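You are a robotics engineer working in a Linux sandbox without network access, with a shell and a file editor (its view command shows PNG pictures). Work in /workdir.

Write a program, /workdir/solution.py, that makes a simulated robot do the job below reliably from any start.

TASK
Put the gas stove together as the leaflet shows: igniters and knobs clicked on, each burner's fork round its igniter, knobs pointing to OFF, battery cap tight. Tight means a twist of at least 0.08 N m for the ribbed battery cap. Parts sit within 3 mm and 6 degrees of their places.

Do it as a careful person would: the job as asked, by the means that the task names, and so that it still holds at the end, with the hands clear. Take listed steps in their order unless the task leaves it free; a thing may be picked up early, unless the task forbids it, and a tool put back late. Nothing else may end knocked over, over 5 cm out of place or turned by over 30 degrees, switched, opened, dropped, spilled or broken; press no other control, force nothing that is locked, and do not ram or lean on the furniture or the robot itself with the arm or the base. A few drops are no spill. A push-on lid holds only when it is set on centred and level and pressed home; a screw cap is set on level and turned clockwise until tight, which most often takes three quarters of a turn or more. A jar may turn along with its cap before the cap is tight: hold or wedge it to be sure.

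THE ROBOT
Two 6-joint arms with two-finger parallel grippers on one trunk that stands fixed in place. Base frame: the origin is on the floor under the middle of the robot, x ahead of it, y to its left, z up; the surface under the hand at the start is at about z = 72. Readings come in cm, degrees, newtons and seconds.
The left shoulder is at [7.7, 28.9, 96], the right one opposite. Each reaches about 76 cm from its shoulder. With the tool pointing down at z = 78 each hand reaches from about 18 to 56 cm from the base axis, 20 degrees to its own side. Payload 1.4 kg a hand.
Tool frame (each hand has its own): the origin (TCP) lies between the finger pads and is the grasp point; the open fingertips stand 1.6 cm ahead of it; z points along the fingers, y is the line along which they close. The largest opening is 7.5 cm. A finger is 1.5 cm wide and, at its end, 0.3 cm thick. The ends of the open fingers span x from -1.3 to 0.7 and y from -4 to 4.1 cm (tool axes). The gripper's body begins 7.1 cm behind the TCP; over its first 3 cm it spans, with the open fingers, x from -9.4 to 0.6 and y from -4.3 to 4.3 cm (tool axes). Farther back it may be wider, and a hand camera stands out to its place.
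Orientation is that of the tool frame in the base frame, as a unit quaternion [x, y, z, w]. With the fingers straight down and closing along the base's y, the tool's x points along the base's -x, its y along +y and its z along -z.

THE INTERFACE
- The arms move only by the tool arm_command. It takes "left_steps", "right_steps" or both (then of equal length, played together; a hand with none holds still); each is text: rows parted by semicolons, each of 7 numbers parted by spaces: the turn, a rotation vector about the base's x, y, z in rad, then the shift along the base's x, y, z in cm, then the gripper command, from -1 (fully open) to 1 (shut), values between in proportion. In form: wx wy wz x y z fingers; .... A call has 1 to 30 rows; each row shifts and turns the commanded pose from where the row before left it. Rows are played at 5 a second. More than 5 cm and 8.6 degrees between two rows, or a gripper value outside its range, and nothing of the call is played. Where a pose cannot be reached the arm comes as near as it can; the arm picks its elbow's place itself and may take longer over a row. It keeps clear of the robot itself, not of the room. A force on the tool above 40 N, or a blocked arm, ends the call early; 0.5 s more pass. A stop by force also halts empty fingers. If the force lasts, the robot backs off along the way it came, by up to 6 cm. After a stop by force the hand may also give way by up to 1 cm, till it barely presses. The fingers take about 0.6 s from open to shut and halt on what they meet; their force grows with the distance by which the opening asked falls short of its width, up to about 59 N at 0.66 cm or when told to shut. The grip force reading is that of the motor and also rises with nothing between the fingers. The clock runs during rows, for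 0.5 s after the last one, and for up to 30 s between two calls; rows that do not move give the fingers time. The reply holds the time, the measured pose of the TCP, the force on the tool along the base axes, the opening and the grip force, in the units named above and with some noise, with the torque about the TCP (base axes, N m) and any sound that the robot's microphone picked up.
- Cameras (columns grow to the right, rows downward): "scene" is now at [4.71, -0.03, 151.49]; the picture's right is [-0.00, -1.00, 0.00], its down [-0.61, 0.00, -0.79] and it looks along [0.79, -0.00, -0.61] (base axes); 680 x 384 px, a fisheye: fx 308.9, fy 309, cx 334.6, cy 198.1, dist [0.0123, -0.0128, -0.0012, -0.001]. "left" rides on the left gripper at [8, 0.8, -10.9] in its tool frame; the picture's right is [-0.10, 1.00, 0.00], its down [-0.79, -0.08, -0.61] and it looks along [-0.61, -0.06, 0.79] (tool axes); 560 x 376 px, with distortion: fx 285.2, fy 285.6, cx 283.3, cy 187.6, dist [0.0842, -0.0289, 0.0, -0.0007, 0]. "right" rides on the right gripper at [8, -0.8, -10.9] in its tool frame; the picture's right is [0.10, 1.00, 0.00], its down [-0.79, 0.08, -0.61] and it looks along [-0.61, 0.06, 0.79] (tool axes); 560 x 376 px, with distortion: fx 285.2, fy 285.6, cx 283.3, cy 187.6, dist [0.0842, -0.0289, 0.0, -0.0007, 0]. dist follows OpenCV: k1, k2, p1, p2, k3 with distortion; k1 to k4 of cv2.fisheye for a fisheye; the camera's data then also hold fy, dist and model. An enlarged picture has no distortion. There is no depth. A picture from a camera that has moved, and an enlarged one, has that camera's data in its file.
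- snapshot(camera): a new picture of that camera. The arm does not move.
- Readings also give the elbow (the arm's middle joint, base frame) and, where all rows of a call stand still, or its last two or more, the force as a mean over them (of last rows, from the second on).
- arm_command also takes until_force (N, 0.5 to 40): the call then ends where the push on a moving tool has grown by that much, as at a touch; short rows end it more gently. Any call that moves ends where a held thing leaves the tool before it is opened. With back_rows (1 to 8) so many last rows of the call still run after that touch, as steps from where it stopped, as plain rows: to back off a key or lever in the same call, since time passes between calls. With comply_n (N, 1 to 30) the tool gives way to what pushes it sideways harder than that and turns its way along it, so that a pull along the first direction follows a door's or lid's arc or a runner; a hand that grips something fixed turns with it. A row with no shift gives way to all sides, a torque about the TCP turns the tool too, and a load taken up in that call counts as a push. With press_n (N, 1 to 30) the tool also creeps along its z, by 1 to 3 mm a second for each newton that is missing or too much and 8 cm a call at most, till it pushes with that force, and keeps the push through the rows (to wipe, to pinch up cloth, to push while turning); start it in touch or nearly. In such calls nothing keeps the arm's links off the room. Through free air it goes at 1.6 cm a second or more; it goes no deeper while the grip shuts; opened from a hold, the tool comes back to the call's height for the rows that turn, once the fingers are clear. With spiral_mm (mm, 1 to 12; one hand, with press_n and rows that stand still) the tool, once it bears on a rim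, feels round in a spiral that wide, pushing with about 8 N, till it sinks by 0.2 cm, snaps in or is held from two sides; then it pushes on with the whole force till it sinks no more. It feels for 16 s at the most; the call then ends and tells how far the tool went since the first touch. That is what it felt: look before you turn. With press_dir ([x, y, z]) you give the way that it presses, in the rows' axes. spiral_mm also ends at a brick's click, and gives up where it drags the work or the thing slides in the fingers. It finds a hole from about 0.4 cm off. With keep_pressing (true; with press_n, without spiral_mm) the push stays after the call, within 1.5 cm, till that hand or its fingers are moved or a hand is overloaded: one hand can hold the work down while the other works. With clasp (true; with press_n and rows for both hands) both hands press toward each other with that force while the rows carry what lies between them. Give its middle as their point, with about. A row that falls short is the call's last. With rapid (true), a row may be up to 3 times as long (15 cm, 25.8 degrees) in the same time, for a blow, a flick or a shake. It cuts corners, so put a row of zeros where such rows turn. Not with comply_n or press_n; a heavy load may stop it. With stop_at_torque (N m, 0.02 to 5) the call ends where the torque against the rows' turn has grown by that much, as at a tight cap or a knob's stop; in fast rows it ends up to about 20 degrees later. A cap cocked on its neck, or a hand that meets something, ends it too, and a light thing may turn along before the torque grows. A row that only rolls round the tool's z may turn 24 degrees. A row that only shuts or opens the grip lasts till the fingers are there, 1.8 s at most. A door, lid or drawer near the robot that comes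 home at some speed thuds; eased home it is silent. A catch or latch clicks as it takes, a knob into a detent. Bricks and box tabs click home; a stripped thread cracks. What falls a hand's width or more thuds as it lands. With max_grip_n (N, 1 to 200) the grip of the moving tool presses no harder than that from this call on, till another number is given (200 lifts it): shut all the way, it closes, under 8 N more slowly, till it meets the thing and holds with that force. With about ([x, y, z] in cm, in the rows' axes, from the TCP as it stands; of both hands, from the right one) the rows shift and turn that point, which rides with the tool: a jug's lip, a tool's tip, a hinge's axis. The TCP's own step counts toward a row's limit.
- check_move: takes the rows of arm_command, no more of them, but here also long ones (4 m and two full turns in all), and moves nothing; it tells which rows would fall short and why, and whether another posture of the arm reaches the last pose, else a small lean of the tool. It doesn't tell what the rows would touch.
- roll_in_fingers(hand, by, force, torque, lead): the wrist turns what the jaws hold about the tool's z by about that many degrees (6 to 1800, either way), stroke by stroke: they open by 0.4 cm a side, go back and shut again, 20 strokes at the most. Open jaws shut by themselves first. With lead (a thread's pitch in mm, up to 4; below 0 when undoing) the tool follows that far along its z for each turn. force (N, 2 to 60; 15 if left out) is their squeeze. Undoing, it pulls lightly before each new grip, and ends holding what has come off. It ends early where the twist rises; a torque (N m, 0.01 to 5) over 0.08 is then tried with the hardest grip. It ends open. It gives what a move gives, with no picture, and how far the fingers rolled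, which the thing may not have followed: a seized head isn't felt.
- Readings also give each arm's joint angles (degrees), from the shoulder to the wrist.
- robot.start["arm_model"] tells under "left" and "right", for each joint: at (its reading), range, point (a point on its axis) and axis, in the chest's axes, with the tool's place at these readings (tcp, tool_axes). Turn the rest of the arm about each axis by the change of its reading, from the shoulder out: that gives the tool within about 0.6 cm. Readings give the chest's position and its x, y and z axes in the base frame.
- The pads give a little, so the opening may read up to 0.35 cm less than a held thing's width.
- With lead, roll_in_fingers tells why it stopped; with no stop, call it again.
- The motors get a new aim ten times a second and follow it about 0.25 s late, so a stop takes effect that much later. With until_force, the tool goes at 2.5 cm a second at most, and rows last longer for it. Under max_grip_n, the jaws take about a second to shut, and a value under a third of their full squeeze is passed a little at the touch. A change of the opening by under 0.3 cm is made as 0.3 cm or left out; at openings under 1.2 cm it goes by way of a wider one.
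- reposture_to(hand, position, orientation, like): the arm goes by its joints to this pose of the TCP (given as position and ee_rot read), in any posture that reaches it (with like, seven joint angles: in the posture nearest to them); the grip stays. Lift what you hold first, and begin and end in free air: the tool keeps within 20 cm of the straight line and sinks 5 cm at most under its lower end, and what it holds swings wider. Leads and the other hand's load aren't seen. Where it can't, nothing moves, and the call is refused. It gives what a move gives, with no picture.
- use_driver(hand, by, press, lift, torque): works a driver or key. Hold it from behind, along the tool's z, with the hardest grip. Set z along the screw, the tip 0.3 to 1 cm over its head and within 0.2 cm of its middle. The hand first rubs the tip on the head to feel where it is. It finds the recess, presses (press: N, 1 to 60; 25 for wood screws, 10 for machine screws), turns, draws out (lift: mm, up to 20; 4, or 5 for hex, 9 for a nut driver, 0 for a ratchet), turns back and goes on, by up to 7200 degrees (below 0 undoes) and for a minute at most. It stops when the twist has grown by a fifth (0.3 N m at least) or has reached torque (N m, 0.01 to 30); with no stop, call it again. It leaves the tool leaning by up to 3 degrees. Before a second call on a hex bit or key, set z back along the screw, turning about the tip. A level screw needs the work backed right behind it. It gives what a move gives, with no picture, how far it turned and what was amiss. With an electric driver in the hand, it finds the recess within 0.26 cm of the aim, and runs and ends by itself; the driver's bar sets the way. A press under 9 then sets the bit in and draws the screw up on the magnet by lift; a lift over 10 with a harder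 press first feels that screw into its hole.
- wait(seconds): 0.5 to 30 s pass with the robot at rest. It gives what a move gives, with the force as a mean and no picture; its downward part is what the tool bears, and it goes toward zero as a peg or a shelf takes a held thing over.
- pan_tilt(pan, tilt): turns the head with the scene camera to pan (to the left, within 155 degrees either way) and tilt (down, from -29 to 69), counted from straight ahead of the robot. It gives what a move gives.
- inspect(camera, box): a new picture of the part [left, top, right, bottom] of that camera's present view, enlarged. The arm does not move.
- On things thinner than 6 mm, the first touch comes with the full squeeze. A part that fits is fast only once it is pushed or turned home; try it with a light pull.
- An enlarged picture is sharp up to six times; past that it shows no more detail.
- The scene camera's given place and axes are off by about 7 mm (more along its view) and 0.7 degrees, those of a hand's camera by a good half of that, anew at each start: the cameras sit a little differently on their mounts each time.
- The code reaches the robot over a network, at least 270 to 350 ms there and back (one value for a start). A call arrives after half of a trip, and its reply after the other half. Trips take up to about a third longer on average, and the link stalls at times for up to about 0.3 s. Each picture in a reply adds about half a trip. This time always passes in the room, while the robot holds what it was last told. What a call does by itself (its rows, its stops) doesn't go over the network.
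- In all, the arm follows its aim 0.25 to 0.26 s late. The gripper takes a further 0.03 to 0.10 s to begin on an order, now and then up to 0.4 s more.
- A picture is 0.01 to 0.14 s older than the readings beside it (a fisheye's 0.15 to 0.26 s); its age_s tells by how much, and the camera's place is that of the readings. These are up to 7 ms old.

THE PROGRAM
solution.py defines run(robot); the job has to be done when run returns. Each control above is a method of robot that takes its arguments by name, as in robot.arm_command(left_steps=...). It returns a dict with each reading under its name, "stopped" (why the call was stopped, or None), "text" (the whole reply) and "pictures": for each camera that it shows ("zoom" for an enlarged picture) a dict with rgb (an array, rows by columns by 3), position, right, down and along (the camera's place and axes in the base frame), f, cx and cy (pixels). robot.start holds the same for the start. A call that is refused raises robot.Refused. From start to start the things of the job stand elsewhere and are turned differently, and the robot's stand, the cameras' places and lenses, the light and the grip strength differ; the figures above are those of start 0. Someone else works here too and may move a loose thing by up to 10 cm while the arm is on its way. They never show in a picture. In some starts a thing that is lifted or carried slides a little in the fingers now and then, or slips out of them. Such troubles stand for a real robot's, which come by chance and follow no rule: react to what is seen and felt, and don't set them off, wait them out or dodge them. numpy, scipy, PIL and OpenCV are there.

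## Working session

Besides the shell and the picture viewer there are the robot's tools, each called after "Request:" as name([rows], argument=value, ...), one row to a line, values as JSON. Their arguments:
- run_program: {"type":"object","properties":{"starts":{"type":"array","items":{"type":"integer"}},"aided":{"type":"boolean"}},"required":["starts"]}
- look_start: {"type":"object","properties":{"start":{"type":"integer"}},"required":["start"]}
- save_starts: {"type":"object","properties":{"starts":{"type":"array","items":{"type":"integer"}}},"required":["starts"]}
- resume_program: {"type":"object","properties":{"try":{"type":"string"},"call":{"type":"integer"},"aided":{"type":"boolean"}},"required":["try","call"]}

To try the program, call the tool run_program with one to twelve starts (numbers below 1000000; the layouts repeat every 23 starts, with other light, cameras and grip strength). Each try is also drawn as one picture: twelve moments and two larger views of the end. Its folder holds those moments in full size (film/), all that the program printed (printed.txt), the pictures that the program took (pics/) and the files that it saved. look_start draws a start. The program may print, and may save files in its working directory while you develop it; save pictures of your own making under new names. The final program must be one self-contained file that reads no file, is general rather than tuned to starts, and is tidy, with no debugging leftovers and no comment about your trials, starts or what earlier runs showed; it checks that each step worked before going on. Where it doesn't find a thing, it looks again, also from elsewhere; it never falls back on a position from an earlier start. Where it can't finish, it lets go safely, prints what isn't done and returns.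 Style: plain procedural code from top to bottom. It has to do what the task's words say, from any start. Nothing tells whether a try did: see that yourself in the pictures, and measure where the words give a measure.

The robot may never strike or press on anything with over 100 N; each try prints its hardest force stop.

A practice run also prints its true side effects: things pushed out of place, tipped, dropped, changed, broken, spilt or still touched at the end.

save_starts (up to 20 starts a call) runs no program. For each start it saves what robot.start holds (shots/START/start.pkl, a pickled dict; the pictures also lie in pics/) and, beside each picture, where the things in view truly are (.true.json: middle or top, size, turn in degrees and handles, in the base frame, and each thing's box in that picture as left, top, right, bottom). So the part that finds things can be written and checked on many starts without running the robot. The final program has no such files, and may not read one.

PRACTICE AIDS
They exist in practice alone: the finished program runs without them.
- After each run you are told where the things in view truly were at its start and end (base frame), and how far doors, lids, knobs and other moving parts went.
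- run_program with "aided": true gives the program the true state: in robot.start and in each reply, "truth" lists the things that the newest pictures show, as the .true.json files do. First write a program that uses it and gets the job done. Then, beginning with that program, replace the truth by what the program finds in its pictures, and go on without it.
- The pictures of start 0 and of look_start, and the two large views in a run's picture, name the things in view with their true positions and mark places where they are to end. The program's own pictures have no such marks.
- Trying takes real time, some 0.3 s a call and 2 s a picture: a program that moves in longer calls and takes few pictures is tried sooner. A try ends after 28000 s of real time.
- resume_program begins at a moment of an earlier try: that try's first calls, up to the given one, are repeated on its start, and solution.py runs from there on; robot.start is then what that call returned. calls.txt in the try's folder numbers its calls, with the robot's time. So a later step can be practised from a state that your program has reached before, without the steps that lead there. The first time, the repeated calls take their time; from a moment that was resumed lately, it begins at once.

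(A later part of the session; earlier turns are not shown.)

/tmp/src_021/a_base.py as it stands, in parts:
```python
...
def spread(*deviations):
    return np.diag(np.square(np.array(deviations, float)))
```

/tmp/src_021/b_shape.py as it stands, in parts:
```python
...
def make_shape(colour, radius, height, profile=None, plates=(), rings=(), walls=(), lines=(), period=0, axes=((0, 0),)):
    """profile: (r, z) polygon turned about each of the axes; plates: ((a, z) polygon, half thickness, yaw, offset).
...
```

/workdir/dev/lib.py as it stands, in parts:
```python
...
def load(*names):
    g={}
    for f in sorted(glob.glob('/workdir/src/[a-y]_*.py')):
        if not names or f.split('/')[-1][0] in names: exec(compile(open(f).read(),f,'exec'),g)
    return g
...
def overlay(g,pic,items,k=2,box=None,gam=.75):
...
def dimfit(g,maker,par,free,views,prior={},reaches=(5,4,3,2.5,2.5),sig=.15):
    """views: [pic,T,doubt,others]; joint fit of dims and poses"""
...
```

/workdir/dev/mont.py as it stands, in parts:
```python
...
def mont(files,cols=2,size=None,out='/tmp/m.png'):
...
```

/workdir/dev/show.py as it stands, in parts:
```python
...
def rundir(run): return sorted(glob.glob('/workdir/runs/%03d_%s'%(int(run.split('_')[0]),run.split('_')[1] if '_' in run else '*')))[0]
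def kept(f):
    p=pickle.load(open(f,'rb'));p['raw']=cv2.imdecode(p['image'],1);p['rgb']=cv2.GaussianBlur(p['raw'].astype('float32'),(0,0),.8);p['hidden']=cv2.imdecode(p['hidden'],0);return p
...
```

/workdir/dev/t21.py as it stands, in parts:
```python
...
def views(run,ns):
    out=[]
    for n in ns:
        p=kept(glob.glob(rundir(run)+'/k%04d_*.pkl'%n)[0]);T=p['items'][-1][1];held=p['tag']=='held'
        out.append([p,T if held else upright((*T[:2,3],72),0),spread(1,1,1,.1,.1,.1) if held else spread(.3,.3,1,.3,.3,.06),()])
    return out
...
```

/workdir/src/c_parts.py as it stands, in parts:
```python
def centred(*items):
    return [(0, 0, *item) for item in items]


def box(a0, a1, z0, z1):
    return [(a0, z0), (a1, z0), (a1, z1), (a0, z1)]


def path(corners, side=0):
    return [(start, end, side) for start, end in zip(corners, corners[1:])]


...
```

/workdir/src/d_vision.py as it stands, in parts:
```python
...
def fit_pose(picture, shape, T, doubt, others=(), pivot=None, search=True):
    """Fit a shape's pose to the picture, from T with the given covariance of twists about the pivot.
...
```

View /tmp/m.png

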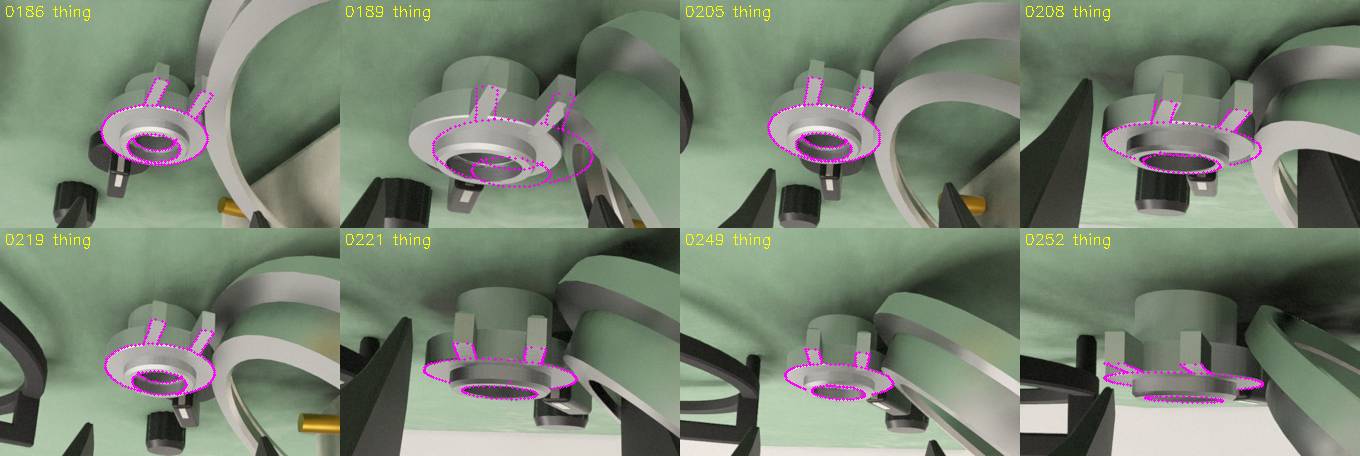

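```bash
cd /workdir/dev && cat t21.py; cat > t25.py <<'E'
from show import *
G_=load();globals().update({k:v for k,v in G_.items() if not k.startswith('__')})
def head(r=2.293,rb=1.5,z1=1.3,z2=2.3,lo=.62,li=1.16,z3=2.7,z4=2.8,a=.62,b=1.08,L=1.37,fz=1.3,bore=.94,ch=.1):
    fork=[]
    for s in (1,-1):
        fork+=path([(s*a,.1-r,z2),(s*a,-L-r,z2),(s*b,-L-r,z2),(s*b,.3-r,z2)])
        fork+=path([(s*a,-L-r,z2),(s*a,-L-r,fz),(s*b,-L-r,fz),(s*b,-L-r,z2)])
    profile=[(bore,0),(rb,0),(rb,z1),(r,z1),(r,z2),(r-lo,z2),(r-lo,z3),(r-lo-ch,z4),(r-li,z4),(r-li,z2),(bore,z2)]
    return make_shape('light',r,2.8,profile,[(box(r-.3,r+L,fz,z2),(b-a)/2,-90,y) for y in ((a+b)/2,-(a+b)/2)],
        centred((r,z2,0),(r,z1,1),(rb,0,1),(r-li,z4,0),(bore,z2,0),(r-lo,z3,1),(r-lo,z2,1)),centred((r,z1,z2),(rb,0,z1)),fork,360)
if __name__=='__main__':
    d=rundir('22_start7');views=[]
    for n in (186,205,208,219,221,249,252):
        p=kept(glob.glob(d+'/k%04d_*.pkl'%n)[0]);views.append([p,p['items'][-1][1],spread(.5,.5,3,.3,.3,.2),()])
    par=dict(r=2.293,rb=1.5,z1=1.3,z2=2.3,lo=.62,li=1.16,z3=2.7,z4=2.8,a=.62,b=1.08,L=1.37,fz=1.3,bore=.94,ch=.1)
    for it in range(2): x=dimfit(G_,head,par,['rb','z1','z2','lo','li','z3','a','b','L','fz','bore'],views,reaches=(7,5,4,3,2.5))
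    mont([overlay(G_,dict(v[0],rgb=v[0]['raw'].astype('float32')),[(head(**par),v[1])],box=460) for v in views[1:]],3)
    print([round(v[1][2,3]-72,2) for v in views])
E
python t25.py
```

```text
from show import *
globals().update({k:v for k,v in g.items() if not k.startswith('__')})
def views(run,ns):
    out=[]
    for n in ns:
        p=kept(glob.glob(rundir(run)+'/k%04d_*.pkl'%n)[0]);T=p['items'][-1][1];held=p['tag']=='held'
        out.append([p,T if held else upright((*T[:2,3],72),0),spread(1,1,1,.1,.1,.1) if held else spread(.3,.3,1,.3,.3,.06),()])
    return out
def bez(r,ri,b,c,h):
    return make_shape('light',2.3,.8,[(ri,0),(r,0),(r,h-b),(r-b,h),(ri+c,h),(ri,h-c)],rings=centred((r-b,h,0),(r,h-b,1),(r,0,1),(ri+c,h,0),(ri,h-c,-1),(ri,0,-1)))
def fl(r,ri,b,c,h,z):
    return make_shape('brass',2.8,1.3,[(ri,0),(r,0),(r,h-b),(r-b,h),(ri+c,h),(ri,h-c)],rings=centred((r-b,h,-1),(r,h-b,1),(r,z,1),(ri+c,h,1),(ri,z,-1)),walls=centred((r,0,h-b)))
for mk,par,free,V in ((bez,dict(r=2.3,ri=1.5,b=.1,c=.1,h=.8),['r','ri','b','c'],views('21_start1',(41,43,51,73,75,82))),(fl,dict(r=2.84,ri=2.2,b=.06,c=.1,h=1.3,z=0),['r','ri','b','c','z'],views('21_start8',(87,89,96)))):
    x=dimfit(g,mk,par,free,V,sig=.06,reaches=(5,4,3,3,2.5));print(x.round(2))
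    sh=mk(**par);print([round(fit_pose(v[0],sh,v[1],v[2])[1],2) for v in V])
    ims=globals().setdefault('ims',[]);ims+=[overlay(g,dict(v[0],rgb=v[0]['raw'].astype('float32')),[(sh,v[1])],box=450) for v in V]
mont(ims,3)
  rms [0.43, 0.43, 0.51, 0.46, 0.41, 0.43, 0.43] rb=1.498(4) z1=1.308(6) z2=2.293(3) lo=0.783(4) li=1.169(3) z3=2.678(4) a=0.628(2) b=1.086(2) L=1.342(10) fz=1.238(10) bore=0.927(8)
  rms [0.44, 0.44, 0.53, 0.46, 0.4, 0.5, 0.49] rb=1.499(4) z1=1.323(6) z2=2.293(3) lo=0.784(4) li=1.170(3) z3=2.679(4) a=0.629(2) b=1.087(2) L=1.336(10) fz=1.174(9) bore=0.928(8)
[np.float64(-0.17), np.float64(-0.01), np.float64(-0.18), np.float64(0.01), np.float64(-0.14), np.float64(-0.12), np.float64(-0.13)]
```

View /tmp/m.png

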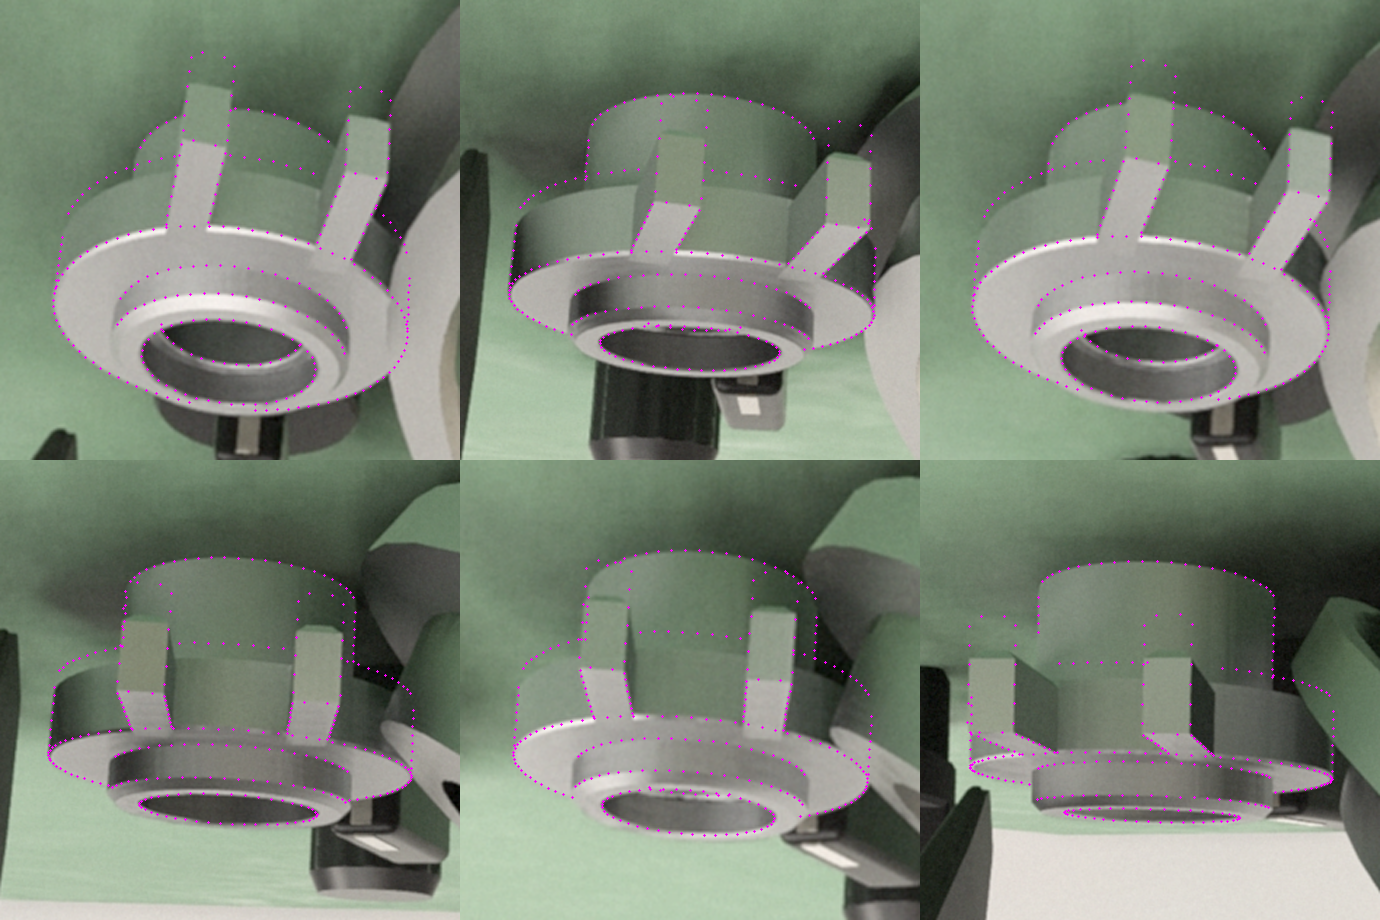

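```bash
cd /workdir/dev && sed -i 's/par=dict(r=2.293,rb=1.5,z1=1.3,z2=2.3,lo=.62,li=1.16,z3=2.7,z4=2.8,a=.62,b=1.08,L=1.37,fz=1.3/par=dict(r=2.293,rb=1.5,z1=1.52,z2=2.3,lo=.78,li=1.16,z3=2.68,z4=2.8,a=.62,b=1.08,L=1.37,fz=1.55/' t25.py && python t25.py && cp /tmp/m.png /tmp/m1.png
cat > t26.py <<'E'
from show import *
G_=load();globals().update({k:v for k,v in G_.items() if not k.startswith('__')})
def cap(r=1.5,h=2.6,z=2.25,rt=1.27):
    return make_shape('black',1.5,2.6,[(0,0),(r,0),(r,z),(rt,h),(0,h)],rings=centred((r,0,0),(r,z,0),(rt,h,0)),walls=centred((r,0,z)))
views=[]
for run in ('22_start0','22_start1','21_start0'):
    for f in sorted(glob.glob(rundir(run)+'/k*.pkl')):
        p=pickle.load(open(f,'rb'))
        if p['tag'] in('thing',) and p['items'][-1][0]=='battery cap':
            p=kept(f);T=p['items'][-1][1];views.append([p,T,spread(.4,.4,1,.5,.5,.15),()]);print(run,f[-12:],T[2,3].round(2))
par=dict(r=1.5,h=2.6,z=2.25,rt=1.27)
for it in range(2): x=dimfit(G_,cap,par,['r','z','rt'],views,reaches=(9,7,5,4,3))
print([round(v[1][2,3]-72,2) for v in views]);print([round(fit_pose(v[0],cap(**par),v[1],v[2])[1],2) for v in views])
mont([overlay(G_,dict(v[0],rgb=v[0]['raw'].astype('float32')),[(cap(**par),v[1])],box=340) for v in views[:12]],4)
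E
python t26.py; python - <<'E'
import json,glob
for f in glob.glob('/workdir/shots/*/pics/*.true.json'):
    for t in json.load(open(f))['things']:
        if 'knob' in t['name'] and 'bezel' not in t['name'] or 'battery cap' in t['name']: globals().setdefault('S',set()).add((t['name'],tuple(t['size'])))
print(globals().get('S'))
E
```

```text
  rms [0.42, 0.38, 0.38, 0.45, 0.33, 0.41, 0.43] rb=1.501(3) z1=1.503(4) z2=2.295(3) lo=0.777(4) li=1.166(3) z3=2.679(4) a=0.627(2) b=1.086(2) L=1.359(10) fz=1.581(6) bore=0.926(8)
  rms [0.43, 0.41, 0.39, 0.45, 0.35, 0.4, 0.42] rb=1.503(3) z1=1.503(4) z2=2.297(3) lo=0.775(4) li=1.166(3) z3=2.680(4) a=0.628(2) b=1.086(2) L=1.363(10) fz=1.582(6) bore=0.923(8)
[np.float64(-0.19), np.float64(-0.01), np.float64(-0.18), np.float64(0.0), np.float64(-0.14), np.float64(-0.13), np.float64(-0.13)]
22_start0 k0224_77.pkl 72.17
22_start0 k0226_78.pkl 72.15
22_start0 k0236_80.pkl 72.46
22_start0 k0238_81.pkl 72.2
22_start0 k0253_82.pkl 78.23
22_start0 k0255_83.pkl 78.25
22_start1 k0082_32.pkl 72.02
22_start1 k0095_37.pkl 72.02
22_start1 k0097_38.pkl 71.97
21_start0 k0113_41.pkl 72.18
21_start0 k0115_42.pkl 72.19
21_start0 k0136_43.pkl 78.22
21_start0 k0138_44.pkl 78.22
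  rms [0.37, 0.13, 0.31, 0.31, 0.39, 0.5, 0.43, 0.4, 0.34, 0.29, 0.22, 0.38, 0.4] r=1.498(2) z=2.154(5) rt=1.304(4)
  rms [0.37, 0.16, 0.33, 0.34, 0.36, 0.52, 0.4, 0.36, 0.3, 0.39, 0.2, 0.41, 0.42] r=1.500(2) z=2.141(5) rt=1.307(4)
[np.float64(0.13), np.float64(0.14), np.float64(0.48), np.float64(0.19), np.float64(6.06), np.float64(6.11), np.float64(-0.07), np.float64(-0.07), np.float64(-0.07), np.float64(0.15), np.float64(0.19), np.float64(6.06), np.float64(6.09)]
[np.float64(0.88), np.float64(0.93), np.float64(0.89), np.float64(0.95), np.float64(0.81), np.float64(0.79), np.float64(0.81), np.float64(0.81), np.float64(0.81), np.float64(0.86), np.float64(0.89), np.float64(0.86), np.float64(0.78)]
None
```

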